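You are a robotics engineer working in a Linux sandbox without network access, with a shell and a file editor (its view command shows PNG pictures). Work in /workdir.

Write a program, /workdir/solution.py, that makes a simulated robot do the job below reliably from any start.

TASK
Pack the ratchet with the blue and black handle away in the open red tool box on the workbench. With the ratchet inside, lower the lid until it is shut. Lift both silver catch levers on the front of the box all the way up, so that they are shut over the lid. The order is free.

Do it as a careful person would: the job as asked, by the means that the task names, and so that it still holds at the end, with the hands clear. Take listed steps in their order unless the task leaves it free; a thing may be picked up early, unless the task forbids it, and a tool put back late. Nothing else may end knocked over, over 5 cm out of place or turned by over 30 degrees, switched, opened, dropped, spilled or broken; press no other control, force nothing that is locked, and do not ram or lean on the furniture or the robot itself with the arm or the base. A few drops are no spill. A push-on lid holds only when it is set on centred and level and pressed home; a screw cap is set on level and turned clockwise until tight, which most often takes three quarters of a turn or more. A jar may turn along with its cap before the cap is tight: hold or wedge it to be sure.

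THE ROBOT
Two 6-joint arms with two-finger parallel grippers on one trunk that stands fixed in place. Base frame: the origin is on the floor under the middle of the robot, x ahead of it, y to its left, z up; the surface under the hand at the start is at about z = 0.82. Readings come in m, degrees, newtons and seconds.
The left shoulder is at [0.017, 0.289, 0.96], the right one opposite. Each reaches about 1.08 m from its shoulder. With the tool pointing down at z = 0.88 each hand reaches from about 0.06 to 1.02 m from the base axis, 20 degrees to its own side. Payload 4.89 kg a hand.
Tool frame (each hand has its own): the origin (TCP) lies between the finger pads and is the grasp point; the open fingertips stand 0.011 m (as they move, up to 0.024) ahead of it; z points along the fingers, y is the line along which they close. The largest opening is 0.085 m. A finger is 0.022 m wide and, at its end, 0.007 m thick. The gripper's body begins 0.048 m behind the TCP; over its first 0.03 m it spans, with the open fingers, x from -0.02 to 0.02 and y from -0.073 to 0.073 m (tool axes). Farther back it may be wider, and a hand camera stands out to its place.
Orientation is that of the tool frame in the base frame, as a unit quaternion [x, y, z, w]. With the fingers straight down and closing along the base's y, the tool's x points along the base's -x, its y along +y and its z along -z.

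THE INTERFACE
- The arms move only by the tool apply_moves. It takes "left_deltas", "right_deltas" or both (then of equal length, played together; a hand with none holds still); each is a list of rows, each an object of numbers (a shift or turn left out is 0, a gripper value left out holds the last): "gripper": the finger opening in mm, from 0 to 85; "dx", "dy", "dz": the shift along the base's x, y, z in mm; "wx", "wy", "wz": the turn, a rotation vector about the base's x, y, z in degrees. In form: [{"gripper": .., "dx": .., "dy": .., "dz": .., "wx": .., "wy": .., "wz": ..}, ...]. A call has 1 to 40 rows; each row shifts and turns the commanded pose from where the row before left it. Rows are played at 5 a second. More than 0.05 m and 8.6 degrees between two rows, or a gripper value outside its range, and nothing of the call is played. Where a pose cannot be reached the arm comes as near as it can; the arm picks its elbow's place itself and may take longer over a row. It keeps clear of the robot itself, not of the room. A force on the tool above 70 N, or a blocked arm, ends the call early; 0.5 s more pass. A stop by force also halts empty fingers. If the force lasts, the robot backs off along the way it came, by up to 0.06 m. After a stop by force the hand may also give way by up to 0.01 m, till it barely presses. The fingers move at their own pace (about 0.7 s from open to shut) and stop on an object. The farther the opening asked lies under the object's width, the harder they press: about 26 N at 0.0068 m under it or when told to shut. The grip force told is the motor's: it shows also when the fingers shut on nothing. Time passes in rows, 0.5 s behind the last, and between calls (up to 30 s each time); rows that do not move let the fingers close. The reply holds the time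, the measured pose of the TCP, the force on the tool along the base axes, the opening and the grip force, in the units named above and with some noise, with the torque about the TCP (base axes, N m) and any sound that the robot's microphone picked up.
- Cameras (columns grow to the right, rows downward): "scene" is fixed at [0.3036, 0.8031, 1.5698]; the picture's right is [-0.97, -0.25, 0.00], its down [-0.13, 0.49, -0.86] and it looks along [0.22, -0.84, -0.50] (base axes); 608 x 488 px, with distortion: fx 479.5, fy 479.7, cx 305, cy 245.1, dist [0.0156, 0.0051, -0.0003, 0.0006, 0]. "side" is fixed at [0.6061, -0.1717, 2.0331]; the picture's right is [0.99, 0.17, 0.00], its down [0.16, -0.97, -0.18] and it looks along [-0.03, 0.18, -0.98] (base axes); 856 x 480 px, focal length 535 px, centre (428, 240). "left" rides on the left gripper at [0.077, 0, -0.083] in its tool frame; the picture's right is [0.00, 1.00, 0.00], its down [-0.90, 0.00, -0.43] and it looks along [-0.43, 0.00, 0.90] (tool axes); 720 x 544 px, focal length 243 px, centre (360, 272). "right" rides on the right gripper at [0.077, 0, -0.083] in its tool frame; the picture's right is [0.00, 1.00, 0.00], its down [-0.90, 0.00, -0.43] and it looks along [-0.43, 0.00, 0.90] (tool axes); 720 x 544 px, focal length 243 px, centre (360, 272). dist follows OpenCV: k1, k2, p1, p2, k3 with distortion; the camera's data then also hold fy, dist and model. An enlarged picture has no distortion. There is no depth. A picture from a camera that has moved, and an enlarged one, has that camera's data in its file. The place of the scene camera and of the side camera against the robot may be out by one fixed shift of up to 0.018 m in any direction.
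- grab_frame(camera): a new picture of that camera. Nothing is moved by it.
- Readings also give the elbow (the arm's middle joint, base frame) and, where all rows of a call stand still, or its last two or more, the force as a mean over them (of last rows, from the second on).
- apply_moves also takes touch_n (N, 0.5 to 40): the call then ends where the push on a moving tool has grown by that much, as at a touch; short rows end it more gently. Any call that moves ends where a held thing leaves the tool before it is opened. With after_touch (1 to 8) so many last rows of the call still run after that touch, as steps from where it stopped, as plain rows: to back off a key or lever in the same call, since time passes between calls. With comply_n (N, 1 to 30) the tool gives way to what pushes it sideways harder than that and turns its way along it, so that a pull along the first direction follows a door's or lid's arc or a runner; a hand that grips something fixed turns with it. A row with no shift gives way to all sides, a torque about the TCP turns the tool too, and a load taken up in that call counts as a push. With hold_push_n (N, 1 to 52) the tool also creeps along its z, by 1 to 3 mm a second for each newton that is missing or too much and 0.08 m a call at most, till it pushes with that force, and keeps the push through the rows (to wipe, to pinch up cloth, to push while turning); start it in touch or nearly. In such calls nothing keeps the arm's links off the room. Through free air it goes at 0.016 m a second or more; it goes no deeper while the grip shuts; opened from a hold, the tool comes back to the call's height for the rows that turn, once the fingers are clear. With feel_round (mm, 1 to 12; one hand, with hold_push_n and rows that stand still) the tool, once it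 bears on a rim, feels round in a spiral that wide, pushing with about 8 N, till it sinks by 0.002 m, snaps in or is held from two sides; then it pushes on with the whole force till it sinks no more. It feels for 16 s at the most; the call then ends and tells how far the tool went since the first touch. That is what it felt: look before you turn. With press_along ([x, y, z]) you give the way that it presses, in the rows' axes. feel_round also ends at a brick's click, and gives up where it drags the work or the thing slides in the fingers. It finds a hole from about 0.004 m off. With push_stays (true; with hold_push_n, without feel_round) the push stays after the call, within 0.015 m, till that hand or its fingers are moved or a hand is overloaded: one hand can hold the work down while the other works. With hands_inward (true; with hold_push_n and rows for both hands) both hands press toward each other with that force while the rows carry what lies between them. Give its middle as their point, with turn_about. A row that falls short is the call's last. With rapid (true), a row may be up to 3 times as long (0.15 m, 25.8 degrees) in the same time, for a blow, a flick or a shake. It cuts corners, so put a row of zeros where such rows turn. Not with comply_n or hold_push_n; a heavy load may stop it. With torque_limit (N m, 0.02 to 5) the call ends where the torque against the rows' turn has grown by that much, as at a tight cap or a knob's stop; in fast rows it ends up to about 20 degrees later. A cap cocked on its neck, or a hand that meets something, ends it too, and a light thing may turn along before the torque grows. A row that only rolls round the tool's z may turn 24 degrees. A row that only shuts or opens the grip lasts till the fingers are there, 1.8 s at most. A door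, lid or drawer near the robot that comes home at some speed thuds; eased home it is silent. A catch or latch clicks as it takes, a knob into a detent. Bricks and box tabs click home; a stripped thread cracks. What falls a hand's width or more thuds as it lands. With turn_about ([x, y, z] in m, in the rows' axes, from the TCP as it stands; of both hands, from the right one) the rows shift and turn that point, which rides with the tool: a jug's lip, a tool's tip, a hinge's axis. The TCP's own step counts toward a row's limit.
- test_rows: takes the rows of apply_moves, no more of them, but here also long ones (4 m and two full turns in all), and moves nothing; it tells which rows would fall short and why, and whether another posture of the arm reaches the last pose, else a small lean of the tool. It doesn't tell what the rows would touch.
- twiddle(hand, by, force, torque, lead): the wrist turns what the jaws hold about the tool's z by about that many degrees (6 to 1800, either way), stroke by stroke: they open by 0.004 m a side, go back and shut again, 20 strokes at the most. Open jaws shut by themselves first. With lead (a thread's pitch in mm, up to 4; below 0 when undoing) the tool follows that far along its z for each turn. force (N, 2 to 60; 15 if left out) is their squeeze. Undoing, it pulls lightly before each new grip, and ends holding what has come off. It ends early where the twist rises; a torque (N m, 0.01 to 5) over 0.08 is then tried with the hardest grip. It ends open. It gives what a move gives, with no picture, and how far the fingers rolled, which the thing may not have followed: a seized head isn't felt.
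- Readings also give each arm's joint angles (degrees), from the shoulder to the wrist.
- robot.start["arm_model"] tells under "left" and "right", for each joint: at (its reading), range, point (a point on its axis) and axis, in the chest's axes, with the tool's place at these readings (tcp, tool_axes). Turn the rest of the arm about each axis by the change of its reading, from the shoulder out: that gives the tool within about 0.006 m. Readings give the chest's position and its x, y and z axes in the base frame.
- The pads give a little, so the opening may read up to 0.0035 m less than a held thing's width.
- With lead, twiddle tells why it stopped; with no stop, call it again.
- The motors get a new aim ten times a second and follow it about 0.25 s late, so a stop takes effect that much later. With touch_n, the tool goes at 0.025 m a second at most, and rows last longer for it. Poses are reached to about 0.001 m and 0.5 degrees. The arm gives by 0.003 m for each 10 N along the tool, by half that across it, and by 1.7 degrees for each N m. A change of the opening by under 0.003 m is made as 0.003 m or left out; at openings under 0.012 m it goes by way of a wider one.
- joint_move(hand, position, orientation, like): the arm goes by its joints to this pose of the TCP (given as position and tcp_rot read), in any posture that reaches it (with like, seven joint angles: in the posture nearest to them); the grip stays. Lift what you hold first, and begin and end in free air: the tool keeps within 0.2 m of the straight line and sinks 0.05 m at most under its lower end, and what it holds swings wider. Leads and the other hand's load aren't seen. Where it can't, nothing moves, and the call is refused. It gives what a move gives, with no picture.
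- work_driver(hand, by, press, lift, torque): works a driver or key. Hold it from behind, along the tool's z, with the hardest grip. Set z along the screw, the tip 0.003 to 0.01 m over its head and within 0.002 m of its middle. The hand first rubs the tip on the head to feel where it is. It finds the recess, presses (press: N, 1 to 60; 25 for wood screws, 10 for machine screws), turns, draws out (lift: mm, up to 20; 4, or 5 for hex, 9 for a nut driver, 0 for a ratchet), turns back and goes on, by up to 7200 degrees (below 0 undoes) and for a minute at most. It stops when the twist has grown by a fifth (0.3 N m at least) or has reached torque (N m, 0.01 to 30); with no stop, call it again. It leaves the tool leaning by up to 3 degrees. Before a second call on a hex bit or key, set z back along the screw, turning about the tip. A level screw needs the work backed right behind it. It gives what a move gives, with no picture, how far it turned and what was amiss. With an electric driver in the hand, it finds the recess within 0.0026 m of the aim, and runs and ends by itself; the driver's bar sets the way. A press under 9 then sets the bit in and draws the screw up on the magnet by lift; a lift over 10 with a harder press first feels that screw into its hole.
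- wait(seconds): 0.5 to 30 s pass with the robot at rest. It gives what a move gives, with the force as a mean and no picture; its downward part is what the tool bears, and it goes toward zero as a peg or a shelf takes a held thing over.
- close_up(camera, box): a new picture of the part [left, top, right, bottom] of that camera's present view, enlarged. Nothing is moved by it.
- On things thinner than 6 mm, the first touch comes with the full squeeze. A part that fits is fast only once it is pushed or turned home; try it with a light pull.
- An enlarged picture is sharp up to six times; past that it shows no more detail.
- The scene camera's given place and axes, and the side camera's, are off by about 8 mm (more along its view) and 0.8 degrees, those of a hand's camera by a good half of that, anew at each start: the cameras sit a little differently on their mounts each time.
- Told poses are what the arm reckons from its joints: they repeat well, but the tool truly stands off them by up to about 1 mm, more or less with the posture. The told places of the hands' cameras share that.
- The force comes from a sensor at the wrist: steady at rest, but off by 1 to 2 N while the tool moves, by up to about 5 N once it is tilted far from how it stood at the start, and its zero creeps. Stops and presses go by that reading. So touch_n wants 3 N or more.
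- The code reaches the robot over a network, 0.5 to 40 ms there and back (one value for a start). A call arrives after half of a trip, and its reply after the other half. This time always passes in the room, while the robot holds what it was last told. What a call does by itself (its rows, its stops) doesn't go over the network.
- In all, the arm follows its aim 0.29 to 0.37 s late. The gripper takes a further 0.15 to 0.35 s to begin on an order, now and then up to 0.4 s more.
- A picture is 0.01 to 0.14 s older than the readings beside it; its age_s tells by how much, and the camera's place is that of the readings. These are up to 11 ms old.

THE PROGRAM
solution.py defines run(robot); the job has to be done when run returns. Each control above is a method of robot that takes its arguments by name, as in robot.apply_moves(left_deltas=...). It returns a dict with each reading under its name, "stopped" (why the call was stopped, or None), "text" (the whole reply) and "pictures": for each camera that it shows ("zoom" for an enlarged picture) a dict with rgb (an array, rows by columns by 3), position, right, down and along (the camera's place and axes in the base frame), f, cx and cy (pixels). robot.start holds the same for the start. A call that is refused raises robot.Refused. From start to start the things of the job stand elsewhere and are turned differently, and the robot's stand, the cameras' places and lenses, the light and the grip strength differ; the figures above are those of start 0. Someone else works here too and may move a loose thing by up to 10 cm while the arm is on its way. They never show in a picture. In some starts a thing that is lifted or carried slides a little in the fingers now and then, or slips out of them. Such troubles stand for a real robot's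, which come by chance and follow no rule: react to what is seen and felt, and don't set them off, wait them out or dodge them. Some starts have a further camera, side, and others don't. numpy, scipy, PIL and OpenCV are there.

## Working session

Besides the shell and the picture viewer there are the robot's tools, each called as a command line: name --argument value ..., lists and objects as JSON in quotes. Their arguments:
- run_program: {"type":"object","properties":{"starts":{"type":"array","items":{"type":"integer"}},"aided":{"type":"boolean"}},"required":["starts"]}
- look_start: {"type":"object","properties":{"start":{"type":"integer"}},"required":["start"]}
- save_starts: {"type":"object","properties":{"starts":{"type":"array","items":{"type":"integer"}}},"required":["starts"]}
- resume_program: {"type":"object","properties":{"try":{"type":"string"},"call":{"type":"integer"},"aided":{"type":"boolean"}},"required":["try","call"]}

Start 0 reads:
t: 0.0
left_position: [0.3403, 0.1864, 1.3684]
left_tcp_rot: [0.002, 1.0, 0.001, 0.001]
left_force: [0.0, 0.0, 0.0]
left_torque: [0.0, 0.0, 0.0]
left_opening: 0.0851
left_gripper_force: 0.0
left_joint angles: [18.3, -10.3, 0.0, 63.9, 53.6, 90.1, 18.1]
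left_elbow: [-0.0141, 0.4369, 1.3779]
right_position: [0.3777, -0.0858, 1.3102]
right_tcp_rot: [0.0, 1.0, 0.001, 0.0]
right_force: [0.0, 0.0, 0.0]
right_torque: [0.0, 0.0, 0.0]
right_opening: 0.0851
right_gripper_force: 0.2
right_joint angles: [29.5, -1.8, 0.0, 66.4, 64.7, 89.9, 29.5]
right_elbow: [0.045, -0.4201, 1.3849]
chest position: [-0.0001, -0.0001, 0.96]
chest axes: [[1.0, -0.0002, 0.0], [0.0002, 1.0, 0.0], [0.0, 0.0, 1.0]]
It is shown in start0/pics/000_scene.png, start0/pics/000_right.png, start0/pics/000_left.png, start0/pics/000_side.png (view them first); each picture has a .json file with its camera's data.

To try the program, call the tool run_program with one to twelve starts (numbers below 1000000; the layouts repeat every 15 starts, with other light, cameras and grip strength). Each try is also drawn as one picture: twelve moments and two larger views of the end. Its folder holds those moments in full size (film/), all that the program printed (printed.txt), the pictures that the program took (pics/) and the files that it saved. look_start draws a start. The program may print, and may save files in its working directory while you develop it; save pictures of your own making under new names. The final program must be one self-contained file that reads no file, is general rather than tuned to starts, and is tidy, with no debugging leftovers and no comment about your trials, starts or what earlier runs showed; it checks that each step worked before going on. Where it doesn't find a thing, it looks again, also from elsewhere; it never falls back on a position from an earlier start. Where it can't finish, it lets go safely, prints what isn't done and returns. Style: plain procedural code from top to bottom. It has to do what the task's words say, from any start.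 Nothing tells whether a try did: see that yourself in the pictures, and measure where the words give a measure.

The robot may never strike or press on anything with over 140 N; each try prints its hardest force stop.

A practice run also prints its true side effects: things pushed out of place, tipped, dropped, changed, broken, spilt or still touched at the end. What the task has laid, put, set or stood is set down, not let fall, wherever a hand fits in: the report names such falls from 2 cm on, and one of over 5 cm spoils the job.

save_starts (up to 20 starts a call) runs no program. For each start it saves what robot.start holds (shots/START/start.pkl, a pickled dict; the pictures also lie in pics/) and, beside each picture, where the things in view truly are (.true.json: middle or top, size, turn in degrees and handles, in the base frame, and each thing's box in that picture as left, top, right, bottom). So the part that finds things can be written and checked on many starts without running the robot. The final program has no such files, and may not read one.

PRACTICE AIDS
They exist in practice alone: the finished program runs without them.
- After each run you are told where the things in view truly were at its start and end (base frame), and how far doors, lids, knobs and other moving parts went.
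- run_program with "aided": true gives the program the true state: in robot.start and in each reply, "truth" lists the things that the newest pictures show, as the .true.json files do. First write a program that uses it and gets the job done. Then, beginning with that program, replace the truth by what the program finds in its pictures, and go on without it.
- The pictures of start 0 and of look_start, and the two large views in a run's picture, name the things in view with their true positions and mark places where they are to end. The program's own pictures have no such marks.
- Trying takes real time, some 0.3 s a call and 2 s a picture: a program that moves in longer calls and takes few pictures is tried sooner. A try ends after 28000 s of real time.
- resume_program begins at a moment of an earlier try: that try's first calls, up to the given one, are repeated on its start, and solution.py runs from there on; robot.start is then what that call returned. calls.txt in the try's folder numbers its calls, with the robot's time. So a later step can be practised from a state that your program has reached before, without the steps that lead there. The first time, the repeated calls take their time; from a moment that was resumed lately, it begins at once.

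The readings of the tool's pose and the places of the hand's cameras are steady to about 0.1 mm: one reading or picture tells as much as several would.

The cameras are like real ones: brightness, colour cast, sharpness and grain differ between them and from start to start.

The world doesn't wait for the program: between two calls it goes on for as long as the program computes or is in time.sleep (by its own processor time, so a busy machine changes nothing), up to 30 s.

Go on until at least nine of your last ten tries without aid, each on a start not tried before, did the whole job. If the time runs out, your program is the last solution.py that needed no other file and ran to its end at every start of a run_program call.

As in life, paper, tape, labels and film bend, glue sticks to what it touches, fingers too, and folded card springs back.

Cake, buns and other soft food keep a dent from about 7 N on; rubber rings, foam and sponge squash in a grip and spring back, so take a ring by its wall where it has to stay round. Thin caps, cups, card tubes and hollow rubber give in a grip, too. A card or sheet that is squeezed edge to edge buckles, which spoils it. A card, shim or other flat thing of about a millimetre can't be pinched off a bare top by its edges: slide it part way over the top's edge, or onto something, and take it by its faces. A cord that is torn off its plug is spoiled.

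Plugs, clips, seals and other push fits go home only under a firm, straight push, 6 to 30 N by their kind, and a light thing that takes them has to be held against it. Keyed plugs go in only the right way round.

```bash
cd /workdir; ls -laR . | head -50; nproc; free -g; python3 -c "import cv2, scipy, numpy; print(cv2.__version__, scipy.__version__, numpy.__version__)"
```

```text
.:
total 16
drwxr-xr-x  4 agent agent 4096 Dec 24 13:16 .
drwxr-xr-x 22 root  root  4096 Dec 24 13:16 ..
drwxr-xr-x  2 agent agent 4096 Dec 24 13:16 pics
drwxr-xr-x  3 agent agent 4096 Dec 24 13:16 start0

./pics:
total 8
drwxr-xr-x 2 agent agent 4096 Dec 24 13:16 .
drwxr-xr-x 4 agent agent 4096 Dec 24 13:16 ..

./start0:
total 12
drwxr-xr-x 3 agent agent 4096 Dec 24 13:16 .
drwxr-xr-x 4 agent agent 4096 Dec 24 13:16 ..
drwxr-xr-x 2 agent agent 4096 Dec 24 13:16 pics

./start0/pics:
total 1944
drwxr-xr-x 2 agent agent   4096 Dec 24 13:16 .
drwxr-xr-x 3 agent agent   4096 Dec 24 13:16 ..
-rw-r--r-- 1 agent agent    195 Jan  1  1970 000_left.json
-rw-r--r-- 1 agent agent 470734 Jan  1  1970 000_left.png
-rw-r--r-- 1 agent agent    194 Jan  1  1970 000_right.json
-rw-r--r-- 1 agent agent 518895 Jan  1  1970 000_right.png
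-rw-r--r-- 1 agent agent    274 Jan  1  1970 000_scene.json
-rw-r--r-- 1 agent agent 408336 Jan  1  1970 000_scene.png
-rw-r--r-- 1 agent agent    196 Jan  1  1970 000_side.json
-rw-r--r-- 1 agent agent 563705 Jan  1  1970 000_side.png
2
               total        used        free      shared  buff/cache   available
Mem:               3           0           3           0           0           3
Swap:              0           0           0
4.12.0 1.16.1 2.3.5
```

View /workdir/start0/pics/000_scene.png

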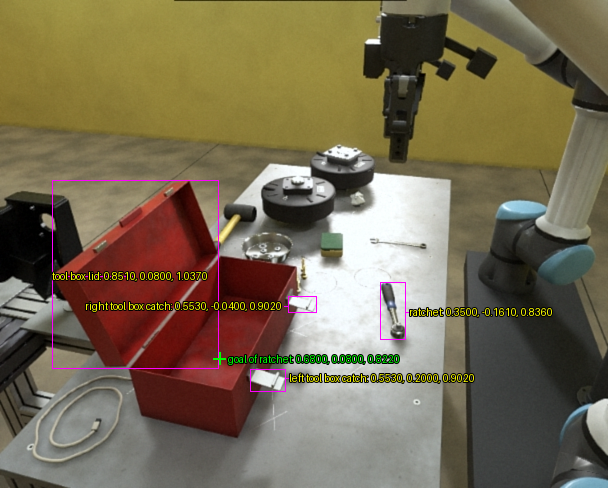

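View /workdir/start0/pics/000_right.png

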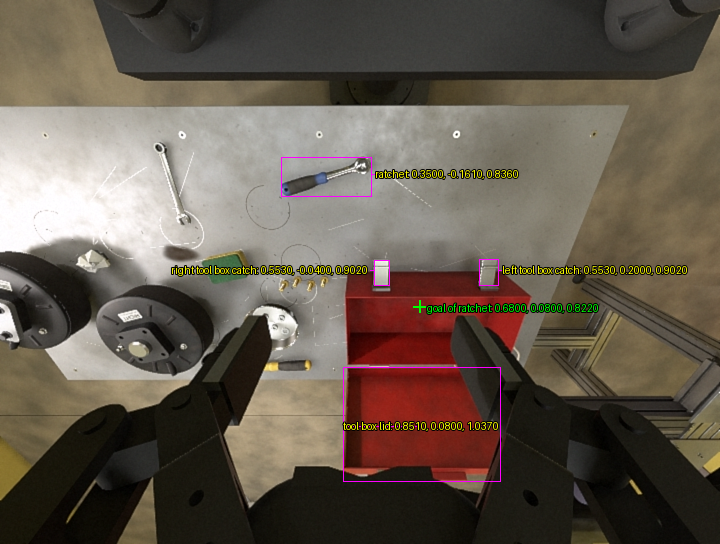

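View /workdir/start0/pics/000_left.png

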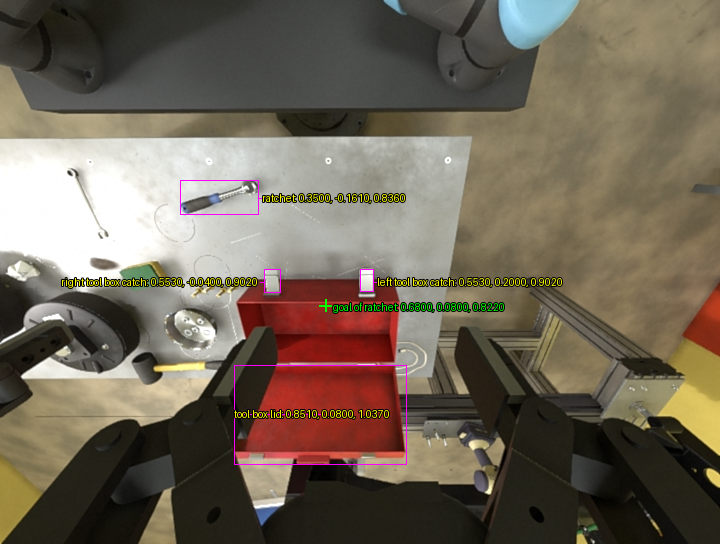

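View /workdir/start0/pics/000_side.png

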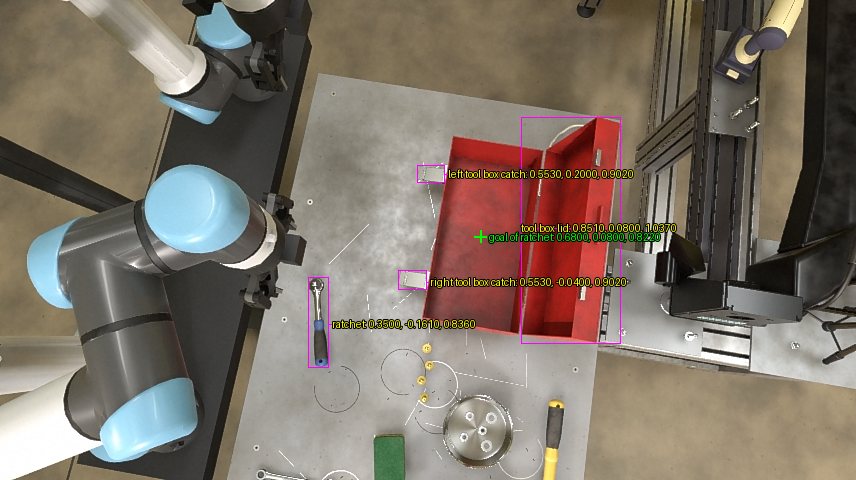

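save_starts --starts '[0,1,2,3,4,5,6,7,8,9,10,11,12,13,14]'

```text
shots/0: start.pkl, pics/000_scene.true.json, pics/000_right.true.json, pics/000_left.true.json, pics/000_side.true.json
shots/1: start.pkl, pics/000_scene.true.json, pics/000_right.true.json, pics/000_left.true.json, pics/000_side.true.json
shots/2: start.pkl, pics/000_scene.true.json, pics/000_right.true.json, pics/000_left.true.json, pics/000_side.true.json
shots/3: start.pkl, pics/000_scene.true.json, pics/000_right.true.json, pics/000_left.true.json, pics/000_side.true.json
shots/4: start.pkl, pics/000_scene.true.json, pics/000_right.true.json, pics/000_left.true.json, pics/000_side.true.json
shots/5: start.pkl, pics/000_scene.true.json, pics/000_right.true.json, pics/000_left.true.json, pics/000_side.true.json
shots/6: start.pkl, pics/000_scene.true.json, pics/000_right.true.json, pics/000_left.true.json, pics/000_side.true.json
shots/7: start.pkl, pics/000_scene.true.json, pics/000_right.true.json, pics/000_left.true.json, pics/000_side.true.json
shots/8: start.pkl, pics/000_scene.true.json, pics/000_right.true.json, pics/000_left.true.json, pics/000_side.true.json
shots/9: start.pkl, pics/000_scene.true.json, pics/000_right.true.json, pics/000_left.true.json, pics/000_side.true.json
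shots/10: start.pkl, pics/000_scene.true.json, pics/000_right.true.json, pics/000_left.true.json, pics/000_side.true.json
shots/11: start.pkl, pics/000_scene.true.json, pics/000_right.true.json, pics/000_left.true.json, pics/000_side.true.json
shots/12: start.pkl, pics/000_scene.true.json, pics/000_right.true.json, pics/000_left.true.json, pics/000_side.true.json
shots/13: start.pkl, pics/000_scene.true.json, pics/000_right.true.json, pics/000_left.true.json, pics/000_side.true.json
shots/14: start.pkl, pics/000_scene.true.json, pics/000_right.true.json, pics/000_left.true.json, pics/000_side.true.json
```

```bash
cd /workdir; cat start0/pics/*.json
```

```text
{"position": [0.263, 0.1873, 1.4519], "right": [0.0043, 1.0, 0.0011], "down": [0.9016, -0.0044, 0.4325], "along": [0.4325, -0.0008, -0.9017], "f": 243.3, "cx": 360.0, "cy": 272.0, "age_s": 0.039}{"position": [0.3002, -0.0861, 1.3934], "right": [0.0012, 1.0, 0.0], "down": [0.9027, -0.0011, 0.4303], "along": [0.4303, -0.0004, -0.9027], "f": 243.3, "cx": 360.0, "cy": 272.0, "age_s": 0.051}{"position": [0.3036, 0.8031, 1.5698], "right": [-0.9677, -0.252, 0.0], "down": [-0.1265, 0.4858, -0.8649], "along": [0.218, -0.8369, -0.502], "f": 479.5, "cx": 305.0, "cy": 245.1, "fy": 479.7, "dist": [0.0156, 0.0051, -0.0003, 0.0006, 0], "model": "radial", "age_s": 0.044}{"position": [0.6061, -0.1717, 2.0331], "right": [0.9862, 0.1655, 0.0], "down": [0.1628, -0.9699, -0.1812], "along": [-0.03, 0.1787, -0.9834], "f": 535.2, "cx": 428.0, "cy": 240.0, "age_s": 0.027}
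```

```bash
cd /workdir; ls shots/0 shots/0/pics; cat shots/0/pics/000_side.true.json; echo; python3 -c "
import pickle,pprint
d=pickle.load(open('shots/0/start.pkl','rb'))
for k,v in d.items():
    if k=='pictures':
        for c,p in v.items(): print(c,{a:(b if a!='rgb' else b.shape) for a,b in p.items()})
    else: print(k, v)
"
```

```text
shots/0:
pics
start.pkl

shots/0/pics:
000_left.json
000_left.png
000_left.true.json
000_right.json
000_right.png
000_right.true.json
000_scene.json
000_scene.png
000_scene.true.json
000_side.json
000_side.png
000_side.true.json
{"time_s": 0.0, "things": [{"name": "ratchet", "centre": [0.35, -0.161, 0.836], "size": [0.199, 0.034, 0.032], "yaw": 106.0, "tilt": 0, "foot_top_z": [0.82, 0.852], "handles": [[0.365, -0.212, 0.832]], "box": [308, 277, 328, 367]}, {"name": "tool box", "top": [0.68, 0.08, 0.822], "size": [0.388, 0.188], "yaw": 90.0}, {"name": "tool box lid", "centre": [0.851, 0.08, 1.037], "handles": [[0.86, 0.08, 1.145]], "moves": "turns", "axis": [0.0, 1.0, 0.0], "pivot": [0.783, 0.08, 0.945], "now": 105.0, "shut_open": [0.0, 105.0], "box": [521, 117, 620, 343]}, {"name": "left tool box catch", "centre": [0.553, 0.2, 0.902], "handles": [[0.521, 0.2, 0.894]], "moves": "turns", "axis": [0.0, -1.0, 0.0], "pivot": [0.577, 0.2, 0.912], "now": 100.0, "shut_open": [0.0, 100.0], "box": [417, 165, 444, 182]}, {"name": "right tool box catch", "centre": [0.553, -0.04, 0.902], "handles": [[0.521, -0.04, 0.894]], "moves": "turns", "axis": [0.0, -1.0, 0.0], "pivot": [0.576, -0.04, 0.912], "now": 100.0, "shut_open": [0.0, 100.0], "box": [398, 270, 426, 289]}]}
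stopped None
text t: 0.0
left_position: [0.3403, 0.1864, 1.3684]
left_tcp_rot: [0.002, 1.0, 0.001, 0.001]
left_force: [0.0, 0.0, 0.0]
left_torque: [0.0, 0.0, 0.0]
left_opening: 0.0851
left_gripper_force: 0.0
left_joint angles: [18.3, -10.3, 0.0, 63.9, 53.6, 90.1, 18.1]
left_elbow: [-0.0141, 0.4369, 1.3779]
right_position: [0.3777, -0.0858, 1.3102]
right_tcp_rot: [0.0, 1.0, 0.001, 0.0]
right_force: [0.0, 0.0, 0.0]
right_torque: [0.0, 0.0, 0.0]
right_opening: 0.0851
right_gripper_force: 0.2
right_joint angles: [29.5, -1.8, 0.0, 66.4, 64.7, 89.9, 29.5]
right_elbow: [0.045, -0.4201, 1.3849]
chest position: [-0.0001, -0.0001, 0.96]
chest axes: [[1.0, -0.0002, 0.0], [0.0002, 1.0, 0.0], [0.0, 0.0, 1.0]]
t 0.0
left_position [0.3403, 0.1864, 1.3684]
left_tcp_rot [0.002, 1.0, 0.001, 0.001]
left_force [0.0, 0.0, 0.0]
left_torque [0.0, 0.0, 0.0]
left_opening 0.0851
left_gripper_force 0.0
left_joint angles [18.3, -10.3, 0.0, 63.9, 53.6, 90.1, 18.1]
left_elbow [-0.0141, 0.4369, 1.3779]
right_position [0.3777, -0.0858, 1.3102]
right_tcp_rot [0.0, 1.0, 0.001, 0.0]
right_force [0.0, 0.0, 0.0]
right_torque [0.0, 0.0, 0.0]
right_opening 0.0851
right_gripper_force 0.2
right_joint angles [29.5, -1.8, 0.0, 66.4, 64.7, 89.9, 29.5]
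right_elbow [0.045, -0.4201, 1.3849]
chest position [-0.0001, -0.0001, 0.96]
chest axes [[1.0, -0.0002, 0.0], [0.0002, 1.0, 0.0], [0.0, 0.0, 1.0]]
scene {'position': array([0.3036, 0.8031, 1.5698]), 'right': array([-0.9677, -0.252 ,  0.    ]), 'down': array([-0.1265,  0.4858, -0.8649]), 'along': array([ 0.218 , -0.8369, -0.502 ]), 'f': 479.5, 'cx': 305.0, 'cy': 245.1, 'fy': 479.7, 'dist': array([ 0.0156,  0.0051, -0.0003,  0.0006,  0.    ]), 'model': 'radial', 'age_s': 0.044, 'rgb': (488, 608, 3)}
right {'position': array([ 0.3002, -0.0861,  1.3934]), 'right': array([0.0012, 1.    , 0.    ]), 'down': array([ 0.9027, -0.0011,  0.4303]), 'along': array([ 4.303e-01, -4.000e-04, -9.027e-01]), 'f': 243.3, 'cx': 360.0, 'cy': 272.0, 'age_s': 0.051, 'rgb': (544, 720, 3)}
left {'position': array([0.263 , 0.1873, 1.4519]), 'right': array([0.0043, 1.    , 0.0011]), 'down': array([ 0.9016, -0.0044,  0.4325]), 'along': array([ 4.325e-01, -8.000e-04, -9.017e-01]), 'f': 243.3, 'cx': 360.0, 'cy': 272.0, 'age_s': 0.039, 'rgb': (544, 720, 3)}
side {'position': array([ 0.6061, -0.1717,  2.0331]), 'right': array([0.9862, 0.1655, 0.    ]), 'down': array([ 0.1628, -0.9699, -0.1812]), 'along': array([-0.03  ,  0.1787, -0.9834]), 'f': 535.2, 'cx': 428.0, 'cy': 240.0, 'age_s': 0.027, 'rgb': (480, 856, 3)}
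arm_model {'left': {'at': [18.32, -10.32, 0.0, 63.93, 53.65, 90.15, 18.13], 'range': [[-170.0, 170.0], [-95.0, 112.0], [0.0, 0.0], [2.0, 164.0], [-66.0, 273.0], [-170.0, 170.0], [-175.0, 175.0]], 'point': [[0.06, 0.42, 0.0], [0.0166, 0.289, 0.0], [0.0166, 0.289, 0.0], [-0.0145, 0.4373, 0.4181], [0.285, 0.3381, 0.6507], [0.2451, 0.2175, 0.6507], [0.3402, 0.1863, 0.5508]], 'axis': [[0.0, 0.0, -1.0], [0.3144, 0.9493, 0.0], [0.0, 0.0, 0.0], [0.3144, 0.9493, 0.0], [-0.3144, -0.9493, 0.0], [0.9493, -0.3144, 0.0007], [-0.0015, -0.0022, 1.0]], 'slides': [False, False, False, False, False, False, False], 'tcp': [0.3404, 0.1866, 0.4087], 'tool_axes': [[-1.0, 0.0033, -0.0015], [0.0033, 1.0, 0.0022], [0.0015, 0.0022, -1.0]]}, 'right': {'at': [29.49, -1.77, 0.0, 66.44, 64.66, 89.93, 29.49], 'range': [[-170.0, 170.0], [-95.0, 112.0], [0.0, 0.0], [2.0, 164.0], [-66.0, 273.0], [-170.0, 170.0], [-175.0, 175.0]], 'point': [[0.06, -0.42, 0.0], [-0.0079, -0.2999, 0.0], [-0.0079, -0.2999, 0.0], [0.0451, -0.4204, 0.4248], [0.3535, -0.2459, 0.5925], [0.291, -0.1354, 0.5925], [0.378, -0.0861, 0.4925]], 'axis': [[0.0, 0.0, 1.0], [-0.4923, 0.8704, 0.0], [0.0, 0.0, 0.0], [-0.4923, 0.8704, 0.0], [0.4923, -0.8704, 0.0], [-0.8704, -0.4923, 0.0001], [-0.0007, 0.001, -1.0]], 'slides': [False, False, False, False, False, False, False], 'tcp': [0.3779, -0.0859, 0.3505], 'tool_axes': [[-1.0, -0.0001, 0.0007], [-0.0001, 1.0, 0.001], [-0.0007, 0.001, -1.0]]}}
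```

```bash
cd /workdir; python3 -c "
import json,pickle
for s in range(15):
    d=pickle.load(open(f'shots/{s}/start.pkl','rb'))
    print(s, list(d['pictures']), d['left_position'], d['right_position'], d['chest position'] if 'chest position' in d else '')
    seen={}
    for c in d['pictures']:
        t=json.load(open(f'shots/{s}/pics/000_{c}.true.json'))
        for o in (t if isinstance(t,list) else t['things']):
            seen[o['name']]=o
    for n,o in seen.items(): print('   ',{k:v for k,v in o.items() if k!='box'})
" | head -150
```

```text
0 ['scene', 'right', 'left', 'side'] [0.3403, 0.1864, 1.3684] [0.3777, -0.0858, 1.3102] [-0.0001, -0.0001, 0.96]
    {'name': 'ratchet', 'centre': [0.35, -0.161, 0.836], 'size': [0.199, 0.034, 0.032], 'yaw': 106.0, 'tilt': 0, 'foot_top_z': [0.82, 0.852], 'handles': [[0.365, -0.212, 0.832]]}
    {'name': 'tool box', 'top': [0.68, 0.08, 0.822], 'size': [0.388, 0.188], 'yaw': 90.0}
    {'name': 'tool box lid', 'centre': [0.851, 0.08, 1.037], 'handles': [[0.86, 0.08, 1.145]], 'moves': 'turns', 'axis': [0.0, 1.0, 0.0], 'pivot': [0.783, 0.08, 0.945], 'now': 105.0, 'shut_open': [0.0, 105.0]}
    {'name': 'left tool box catch', 'centre': [0.553, 0.2, 0.902], 'handles': [[0.521, 0.2, 0.894]], 'moves': 'turns', 'axis': [0.0, -1.0, 0.0], 'pivot': [0.577, 0.2, 0.912], 'now': 100.0, 'shut_open': [0.0, 100.0]}
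    {'name': 'right tool box catch', 'centre': [0.553, -0.04, 0.902], 'handles': [[0.521, -0.04, 0.894]], 'moves': 'turns', 'axis': [0.0, -1.0, 0.0], 'pivot': [0.576, -0.04, 0.912], 'now': 100.0, 'shut_open': [0.0, 100.0]}
1 ['scene', 'right', 'left', 'side'] [0.3699, 0.2978, 1.3515] [0.385, -0.0433, 1.3106] [-0.0, -0.0, 0.96]
    {'name': 'ratchet', 'centre': [0.355, 0.046, 0.836], 'size': [0.199, 0.034, 0.032], 'yaw': -165.0, 'tilt': 1, 'foot_top_z': [0.82, 0.853], 'handles': [[0.406, 0.06, 0.832]]}
    {'name': 'tool box', 'top': [0.73, 0.18, 0.822], 'size': [0.388, 0.188], 'yaw': 90.0}
    {'name': 'tool box lid', 'centre': [0.901, 0.18, 1.037], 'handles': [[0.91, 0.18, 1.145]], 'moves': 'turns', 'axis': [0.0, 1.0, 0.0], 'pivot': [0.833, 0.18, 0.945], 'now': 105.0, 'shut_open': [0.0, 105.0]}
    {'name': 'left tool box catch', 'centre': [0.603, 0.3, 0.902], 'handles': [[0.571, 0.3, 0.894]], 'moves': 'turns', 'axis': [0.0, -1.0, 0.0], 'pivot': [0.627, 0.3, 0.912], 'now': 100.0, 'shut_open': [0.0, 100.0]}
    {'name': 'right tool box catch', 'centre': [0.603, 0.06, 0.902], 'handles': [[0.571, 0.06, 0.894]], 'moves': 'turns', 'axis': [0.0, -1.0, 0.0], 'pivot': [0.627, 0.06, 0.912], 'now': 100.0, 'shut_open': [0.0, 100.0]}
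2 ['scene', 'right', 'left', 'side'] [0.3443, 0.1789, 1.3101] [0.3839, -0.0569, 1.3105] [0.0001, -0.0002, 0.96]
    {'name': 'ratchet', 'centre': [0.334, -0.082, 0.836], 'size': [0.199, 0.034, 0.032], 'yaw': 39.0, 'tilt': 0, 'foot_top_z': [0.82, 0.852], 'handles': [[0.293, -0.115, 0.832]]}
    {'name': 'tool box', 'top': [0.73, 0.13, 0.822], 'size': [0.388, 0.188], 'yaw': 90.0}
    {'name': 'tool box lid', 'centre': [0.901, 0.13, 1.037], 'handles': [[0.91, 0.13, 1.145]], 'moves': 'turns', 'axis': [0.0, 1.0, 0.0], 'pivot': [0.833, 0.13, 0.945], 'now': 105.0, 'shut_open': [0.0, 105.0]}
    {'name': 'left tool box catch', 'centre': [0.603, 0.25, 0.902], 'handles': [[0.571, 0.25, 0.894]], 'moves': 'turns', 'axis': [0.0, -1.0, 0.0], 'pivot': [0.627, 0.25, 0.912], 'now': 100.0, 'shut_open': [0.0, 100.0]}
    {'name': 'right tool box catch', 'centre': [0.603, 0.01, 0.902], 'handles': [[0.571, 0.01, 0.894]], 'moves': 'turns', 'axis': [0.0, -1.0, 0.0], 'pivot': [0.627, 0.01, 0.912], 'now': 100.0, 'shut_open': [0.0, 100.0]}
3 ['scene', 'right', 'left', 'side'] [0.3545, 0.157, 1.3321] [0.3553, -0.1559, 1.3106] [0.0, -0.0, 0.96]
    {'name': 'ratchet', 'centre': [0.473, -0.105, 0.836], 'size': [0.199, 0.034, 0.032], 'yaw': -128.0, 'tilt': 0, 'foot_top_z': [0.82, 0.852], 'handles': [[0.505, -0.063, 0.832]]}
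    {'name': 'tool box', 'top': [0.73, 0.08, 0.822], 'size': [0.388, 0.188], 'yaw': 90.0}
    {'name': 'tool box lid', 'centre': [0.901, 0.08, 1.037], 'handles': [[0.91, 0.08, 1.145]], 'moves': 'turns', 'axis': [0.0, 1.0, 0.0], 'pivot': [0.833, 0.08, 0.945], 'now': 105.0, 'shut_open': [0.0, 105.0]}
    {'name': 'left tool box catch', 'centre': [0.603, 0.2, 0.902], 'handles': [[0.571, 0.2, 0.894]], 'moves': 'turns', 'axis': [0.0, -1.0, 0.0], 'pivot': [0.627, 0.2, 0.912], 'now': 100.0, 'shut_open': [0.0, 100.0]}
    {'name': 'right tool box catch', 'centre': [0.603, -0.04, 0.902], 'handles': [[0.571, -0.04, 0.894]], 'moves': 'turns', 'axis': [0.0, -1.0, 0.0], 'pivot': [0.626, -0.04, 0.912], 'now': 100.0, 'shut_open': [0.0, 100.0]}
4 ['scene', 'right', 'left', 'side'] [0.3235, 0.2144, 1.335] [0.386, -0.0389, 1.3449] [-0.0001, -0.0001, 0.9602]
    {'name': 'ratchet', 'centre': [0.473, 0.033, 0.836], 'size': [0.199, 0.034, 0.032], 'yaw': -119.0, 'tilt': 0, 'foot_top_z': [0.82, 0.852], 'handles': [[0.499, 0.079, 0.832]]}
    {'name': 'tool box', 'top': [0.68, 0.18, 0.822], 'size': [0.388, 0.188], 'yaw': 90.0}
    {'name': 'tool box lid', 'centre': [0.851, 0.18, 1.037], 'handles': [[0.86, 0.18, 1.145]], 'moves': 'turns', 'axis': [0.0, 1.0, 0.0], 'pivot': [0.783, 0.18, 0.945], 'now': 105.0, 'shut_open': [0.0, 105.0]}
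    {'name': 'left tool box catch', 'centre': [0.553, 0.3, 0.902], 'handles': [[0.521, 0.3, 0.894]], 'moves': 'turns', 'axis': [0.0, -1.0, 0.0], 'pivot': [0.577, 0.3, 0.912], 'now': 100.0, 'shut_open': [0.0, 100.0]}
    {'name': 'right tool box catch', 'centre': [0.553, 0.06, 0.902], 'handles': [[0.521, 0.06, 0.894]], 'moves': 'turns', 'axis': [0.0, -1.0, 0.0], 'pivot': [0.577, 0.06, 0.912], 'now': 100.0, 'shut_open': [0.0, 100.0]}
5 ['scene', 'right', 'left', 'side'] [0.3256, 0.2108, 1.3104] [0.3804, -0.078, 1.3097] [-0.0, 0.0001, 0.96]
    {'name': 'ratchet', 'centre': [0.277, -0.055, 0.836], 'size': [0.199, 0.034, 0.032], 'yaw': 113.0, 'tilt': 0, 'foot_top_z': [0.82, 0.852], 'handles': [[0.298, -0.104, 0.832]]}
    {'name': 'tool box', 'top': [0.654, 0.104, 0.822], 'size': [0.388, 0.188], 'yaw': 92.0}
    {'name': 'tool box lid', 'centre': [0.825, 0.109, 1.037], 'handles': [[0.834, 0.11, 1.145]], 'moves': 'turns', 'axis': [-0.03, 1.0, 0.0], 'pivot': [0.757, 0.107, 0.945], 'now': 105.0, 'shut_open': [0.0, 105.0]}
    {'name': 'left tool box catch', 'centre': [0.523, 0.22, 0.902], 'handles': [[0.491, 0.219, 0.894]], 'moves': 'turns', 'axis': [0.03, -1.0, 0.0], 'pivot': [0.547, 0.221, 0.912], 'now': 100.0, 'shut_open': [0.0, 100.0]}
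    {'name': 'right tool box catch', 'centre': [0.53, -0.02, 0.902], 'handles': [[0.499, -0.021, 0.894]], 'moves': 'turns', 'axis': [0.03, -1.0, 0.0], 'pivot': [0.554, -0.019, 0.912], 'now': 100.0, 'shut_open': [0.0, 100.0]}
6 ['scene', 'right', 'left', 'side'] [0.3463, 0.1759, 1.3309] [0.3678, -0.124, 1.3508] [-0.0, -0.0, 0.9601]
    {'name': 'ratchet', 'centre': [0.463, -0.264, 0.836], 'size': [0.199, 0.034, 0.032], 'yaw': -179.0, 'tilt': 0, 'foot_top_z': [0.82, 0.852], 'handles': [[0.516, -0.263, 0.832]]}
    {'name': 'tool box', 'top': [0.78, 0.13, 0.822], 'size': [0.388, 0.188], 'yaw': 90.0}
    {'name': 'tool box lid', 'centre': [0.951, 0.13, 1.037], 'handles': [[0.96, 0.13, 1.145]], 'moves': 'turns', 'axis': [0.0, 1.0, 0.0], 'pivot': [0.883, 0.13, 0.945], 'now': 105.0, 'shut_open': [0.0, 105.0]}
    {'name': 'left tool box catch', 'centre': [0.653, 0.25, 0.902], 'handles': [[0.621, 0.25, 0.894]], 'moves': 'turns', 'axis': [0.0, -1.0, 0.0], 'pivot': [0.677, 0.25, 0.912], 'now': 100.0, 'shut_open': [0.0, 100.0]}
    {'name': 'right tool box catch', 'centre': [0.653, 0.01, 0.902], 'handles': [[0.621, 0.01, 0.894]], 'moves': 'turns', 'axis': [0.0, -1.0, 0.0], 'pivot': [0.677, 0.01, 0.912], 'now': 100.0, 'shut_open': [0.0, 100.0]}
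7 ['scene', 'right', 'left', 'side'] [0.3842, 0.2786, 1.3107] [0.369, -0.1197, 1.3101] [0.0, 0.0002, 0.9599]
    {'name': 'ratchet', 'centre': [0.459, -0.355, 0.836], 'size': [0.199, 0.034, 0.032], 'yaw': -38.0, 'tilt': 0, 'foot_top_z': [0.82, 0.852], 'handles': [[0.417, -0.322, 0.832]]}
    {'name': 'tool box', 'top': [0.741, 0.165, 0.822], 'size': [0.388, 0.188], 'yaw': 84.0}
    {'name': 'tool box lid', 'centre': [0.911, 0.147, 1.037], 'handles': [[0.92, 0.146, 1.145]], 'moves': 'turns', 'axis': [0.1, 0.99, 0.0], 'pivot': [0.843, 0.154, 0.945], 'now': 105.0, 'shut_open': [0.0, 105.0]}
    {'name': 'left tool box catch', 'centre': [0.627, 0.297, 0.902], 'handles': [[0.595, 0.301, 0.894]], 'moves': 'turns', 'axis': [-0.1, -0.99, 0.0], 'pivot': [0.65, 0.295, 0.912], 'now': 100.0, 'shut_open': [0.0, 100.0]}
    {'name': 'right tool box catch', 'centre': [0.602, 0.059, 0.902], 'handles': [[0.57, 0.062, 0.894]], 'moves': 'turns', 'axis': [-0.1, -0.99, 0.0], 'pivot': [0.626, 0.056, 0.912], 'now': 100.0, 'shut_open': [0.0, 100.0]}
8 ['scene', 'right', 'left', 'side'] [0.3291, 0.2055, 1.31] [0.372, -0.1091, 1.3102] [0.0, 0.0, 0.96]
    {'name': 'ratchet', 'centre': [0.458, -0.239, 0.836], 'size': [0.199, 0.034, 0.032], 'yaw': 18.0, 'tilt': 0, 'foot_top_z': [0.82, 0.852], 'handles': [[0.408, -0.255, 0.832]]}
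    {'name': 'tool box', 'top': [0.73, 0.08, 0.822], 'size': [0.388, 0.188], 'yaw': 90.0}
    {'name': 'tool box lid', 'centre': [0.901, 0.08, 1.037], 'handles': [[0.91, 0.08, 1.145]], 'moves': 'turns', 'axis': [0.0, 1.0, 0.0], 'pivot': [0.833, 0.08, 0.945], 'now': 105.0, 'shut_open': [0.0, 105.0]}
    {'name': 'left tool box catch', 'centre': [0.603, 0.2, 0.902], 'handles': [[0.571, 0.2, 0.894]], 'moves': 'turns', 'axis': [0.0, -1.0, 0.0], 'pivot': [0.627, 0.2, 0.912], 'now': 100.0, 'shut_open': [0.0, 100.0]}
    {'name': 'right tool box catch', 'centre': [0.603, -0.04, 0.902], 'handles': [[0.571, -0.04, 0.894]], 'moves': 'turns', 'axis': [0.0, -1.0, 0.0], 'pivot': [0.627, -0.04, 0.912], 'now': 100.0, 'shut_open': [0.0, 100.0]}
9 ['scene', 'right', 'left', 'side'] [0.3282, 0.2065, 1.3099] [0.3775, -0.0905, 1.3102] [-0.0001, 0.0, 0.96]
    {'name': 'ratchet', 'centre': [0.477, -0.329, 0.836], 'size': [0.199, 0.034, 0.032], 'yaw': -132.0, 'tilt': 0, 'foot_top_z': [0.82, 0.852], 'handles': [[0.513, -0.29, 0.832]]}
    {'name': 'tool box', 'top': [0.73, 0.13, 0.822], 'size': [0.388, 0.188], 'yaw': 90.0}
    {'name': 'tool box lid', 'centre': [0.901, 0.13, 1.037], 'handles': [[0.91, 0.13, 1.145]], 'moves': 'turns', 'axis': [0.0, 1.0, 0.0], 'pivot': [0.833, 0.13, 0.945], 'now': 105.0, 'shut_open': [0.0, 105.0]}
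    {'name': 'left tool box catch', 'centre': [0.603, 0.25, 0.902], 'handles': [[0.571, 0.25, 0.894]], 'moves': 'turns', 'axis': [0.0, -1.0, 0.0], 'pivot': [0.627, 0.25, 0.912], 'now': 100.0, 'shut_open': [0.0, 100.0]}
    {'name': 'right tool box catch', 'centre': [0.603, 0.01, 0.902], 'handles': [[0.571, 0.01, 0.894]], 'moves': 'turns', 'axis': [0.0, -1.0, 0.0], 'pivot': [0.627, 0.01, 0.912], 'now': 100.0, 'shut_open': [0.0, 100.0]}
10 ['scene', 'right', 'left', 'side'] [0.3489, 0.1704, 1.3105] [0.3634, -0.1367, 1.3099] [0.0, -0.0001, 0.96]
    {'name': 'ratchet', 'centre': [0.295, -0.075, 0.836], 'size': [0.199, 0.034, 0.032], 'yaw': 132.0, 'tilt': 0, 'foot_top_z': [0.82, 0.852], 'handles': [[0.331, -0.114, 0.832]]}
    {'name': 'tool box', 'top': [0.68, 0.08, 0.822], 'size': [0.388, 0.188], 'yaw': 90.0}
    {'name': 'tool box lid', 'centre': [0.851, 0.08, 1.037], 'handles': [[0.86, 0.08, 1.145]], 'moves': 'turns', 'axis': [0.0, 1.0, 0.0], 'pivot': [0.783, 0.08, 0.945], 'now': 105.0, 'shut_open': [0.0, 105.0]}
    {'name': 'left tool box catch', 'centre': [0.553, 0.2, 0.902], 'handles': [[0.521, 0.2, 0.894]], 'moves': 'turns', 'axis': [0.0, -1.0, 0.0], 'pivot': [0.577, 0.2, 0.912], 'now': 100.0, 'shut_open': [0.0, 100.0]}
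    {'name': 'right tool box catch', 'centre': [0.553, -0.04, 0.902], 'handles': [[0.521, -0.04, 0.894]], 'moves': 'turns', 'axis': [0.0, -1.0, 0.0], 'pivot': [0.576, -0.04, 0.912], 'now': 100.0, 'shut_open': [0.0, 100.0]}
11 ['scene', 'right', 'left', 'side'] [0.3508, 0.1673, 1.3299] [0.3652, -0.1314, 1.3099] [0.0001, 0.0001, 0.9599]
    {'name': 'ratchet', 'centre': [0.444, -0.241, 0.836], 'size': [0.199, 0.034, 0.032], 'yaw': -83.0, 'tilt': 0, 'foot_top_z': [0.82, 0.852], 'handles': [[0.437, -0.189, 0.832]]}
    {'name': 'tool box', 'top': [0.68, 0.08, 0.822], 'size': [0.388, 0.188], 'yaw': 90.0}
    {'name': 'tool box lid', 'centre': [0.851, 0.08, 1.037], 'handles': [[0.86, 0.08, 1.145]], 'moves': 'turns', 'axis': [0.0, 1.0, 0.0], 'pivot': [0.783, 0.08, 0.945], 'now': 105.0, 'shut_open': [0.0, 105.0]}
    {'name': 'left tool box catch', 'centre': [0.553, 0.2, 0.902], 'handles': [[0.521, 0.2, 0.894]], 'moves': 'turns', 'axis': [0.0, -1.0, 0.0], 'pivot': [0.577, 0.2, 0.912], 'now': 100.0, 'shut_open': [0.0, 100.0]}
    {'name': 'right tool box catch', 'centre': [0.553, -0.04, 0.902], 'handles': [[0.521, -0.04, 0.894]], 'moves': 'turns', 'axis': [0.0, -1.0, 0.0], 'pivot': [0.576, -0.04, 0.912], 'now': 100.0, 'shut_open': [0.0, 100.0]}
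12 ['scene', 'right', 'left', 'side'] [0.321, 0.2186, 1.3102] [0.3789, -0.0851, 1.3107] [-0.0001, -0.0, 0.9601]
    {'name': 'ratchet', 'centre': [0.35, -0.123, 0.836], 'size': [0.199, 0.034, 0.032], 'yaw': -85.0, 'tilt': 0, 'foot_top_z': [0.82, 0.852], 'handles': [[0.345, -0.07, 0.832]]}
    {'name': 'tool box', 'top': [0.629, 0.102, 0.822], 'size': [0.388, 0.188], 'yaw': 95.0}
    {'name': 'tool box lid', 'centre': [0.799, 0.118, 1.037], 'handles': [[0.809, 0.119, 1.145]], 'moves': 'turns', 'axis': [-0.09, 1.0, 0.0], 'pivot': [0.732, 0.112, 0.945], 'now': 105.0, 'shut_open': [0.0, 105.0]}
    {'name': 'left tool box catch', 'centre': [0.491, 0.209, 0.902], 'handles': [[0.459, 0.206, 0.894]], 'moves': 'turns', 'axis': [0.09, -1.0, 0.0], 'pivot': [0.515, 0.212, 0.912], 'now': 100.0, 'shut_open': [0.0, 100.0]}
    {'name': 'right tool box catch', 'centre': [0.513, -0.03, 0.902], 'handles': [[0.482, -0.033, 0.894]], 'moves': 'turns', 'axis': [0.09, -1.0, 0.0], 'pivot': [0.537, -0.027, 0.912], 'now': 100.0, 'shut_open': [0.0, 100.0]}
13 ['scene', 'right', 'left', 'side'] [0.3764, 0.2889, 1.3667] [0.3823, -0.0677, 1.3663] [-0.0001, 0.0001, 0.9601]
    {'name': 'ratchet', 'centre': [0.405, -0.201, 0.836], 'size': [0.199, 0.034, 0.032], 'yaw': -45.0, 'tilt': 0, 'foot_top_z': [0.82, 0.852], 'handles': [[0.368, -0.164, 0.832]]}
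    {'name': 'tool box', 'top': [0.73, 0.18, 0.822], 'size': [0.388, 0.188], 'yaw': 90.0}
    {'name': 'tool box lid', 'centre': [0.901, 0.18, 1.037], 'handles': [[0.91, 0.18, 1.145]], 'moves': 'turns', 'axis': [0.0, 1.0, 0.0], 'pivot': [0.833, 0.18, 0.945], 'now': 105.0, 'shut_open': [0.0, 105.0]}
    {'name': 'left tool box catch', 'centre': [0.603, 0.3, 0.902], 'handles': [[0.571, 0.3, 0.894]], 'moves': 'turns', 'axis': [0.0, -1.0, 0.0], 'pivot': [0.627, 0.3, 0.912], 'now': 100.0, 'shut_open': [0.0, 100.0]}
    {'name': 'right tool box catch', 'centre': [0.603, 0.06, 0.902], 'handles': [[0.571, 0.06, 0.894]], 'moves': 'turns', 'axis': [0.0, -1.0, 0.0], 'pivot': [0.627, 0.06, 0.912], 'now': 100.0, 'shut_open': [0.0, 100.0]}
14 ['scene', 'right', 'left', 'side'] [0.3341, 0.1976, 1.3102] [0.3779, -0.0879, 1.3547] [-0.0001, -0.0, 0.9601]
    {'name': 'ratchet', 'centre': [0.456, 0.007, 0.836], 'size': [0.199, 0.034, 0.032], 'yaw': -65.0, 'tilt': 0, 'foot_top_z': [0.82, 0.852], 'handles': [[0.434, 0.055, 0.832]]}
    {'name': 'tool box', 'top': [0.68, 0.13, 0.822], 'size': [0.388, 0.188], 'yaw': 90.0}
    {'name': 'tool box lid', 'centre': [0.851, 0.13, 1.037], 'handles': [[0.86, 0.13, 1.145]], 'moves': 'turns', 'axis': [0.0, 1.0, 0.0], 'pivot': [0.783, 0.13, 0.945], 'now': 105.0, 'shut_open': [0.0, 105.0]}
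    {'name': 'left tool box catch', 'centre': [0.553, 0.25, 0.902], 'handles': [[0.521, 0.25, 0.894]], 'moves': 'turns', 'axis': [0.0, -1.0, 0.0], 'pivot': [0.577, 0.25, 0.912], 'now': 100.0, 'shut_open': [0.0, 100.0]}
    {'name': 'right tool box catch', 'centre': [0.553, 0.01, 0.902], 'handles': [[0.521, 0.01, 0.894]], 'moves': 'turns', 'axis': [0.0, -1.0, 0.0], 'pivot': [0.577, 0.01, 0.912], 'now': 100.0, 'shut_open': [0.0, 100.0]}
```

```bash
cd /workdir; mkdir -p view; python3 -c "
from PIL import Image
for cam,(w,h) in dict(side=(642,360),scene=(456,366),left=(540,408),right=(540,408)).items():
  for part,ss in enumerate([range(0,9),range(9,15)]):
    ss=list(ss)
    M=Image.new('RGB',(3*w,((len(ss)+2)//3)*h))
    for i,s in enumerate(ss):
        M.paste(Image.open(f'shots/{s}/pics/000_{cam}.png').convert('RGB').resize((w,h)),((i%3)*w,(i//3)*h))
    M.save(f'view/m_{cam}_{part}.png')
"
```

```text
(no output)
```

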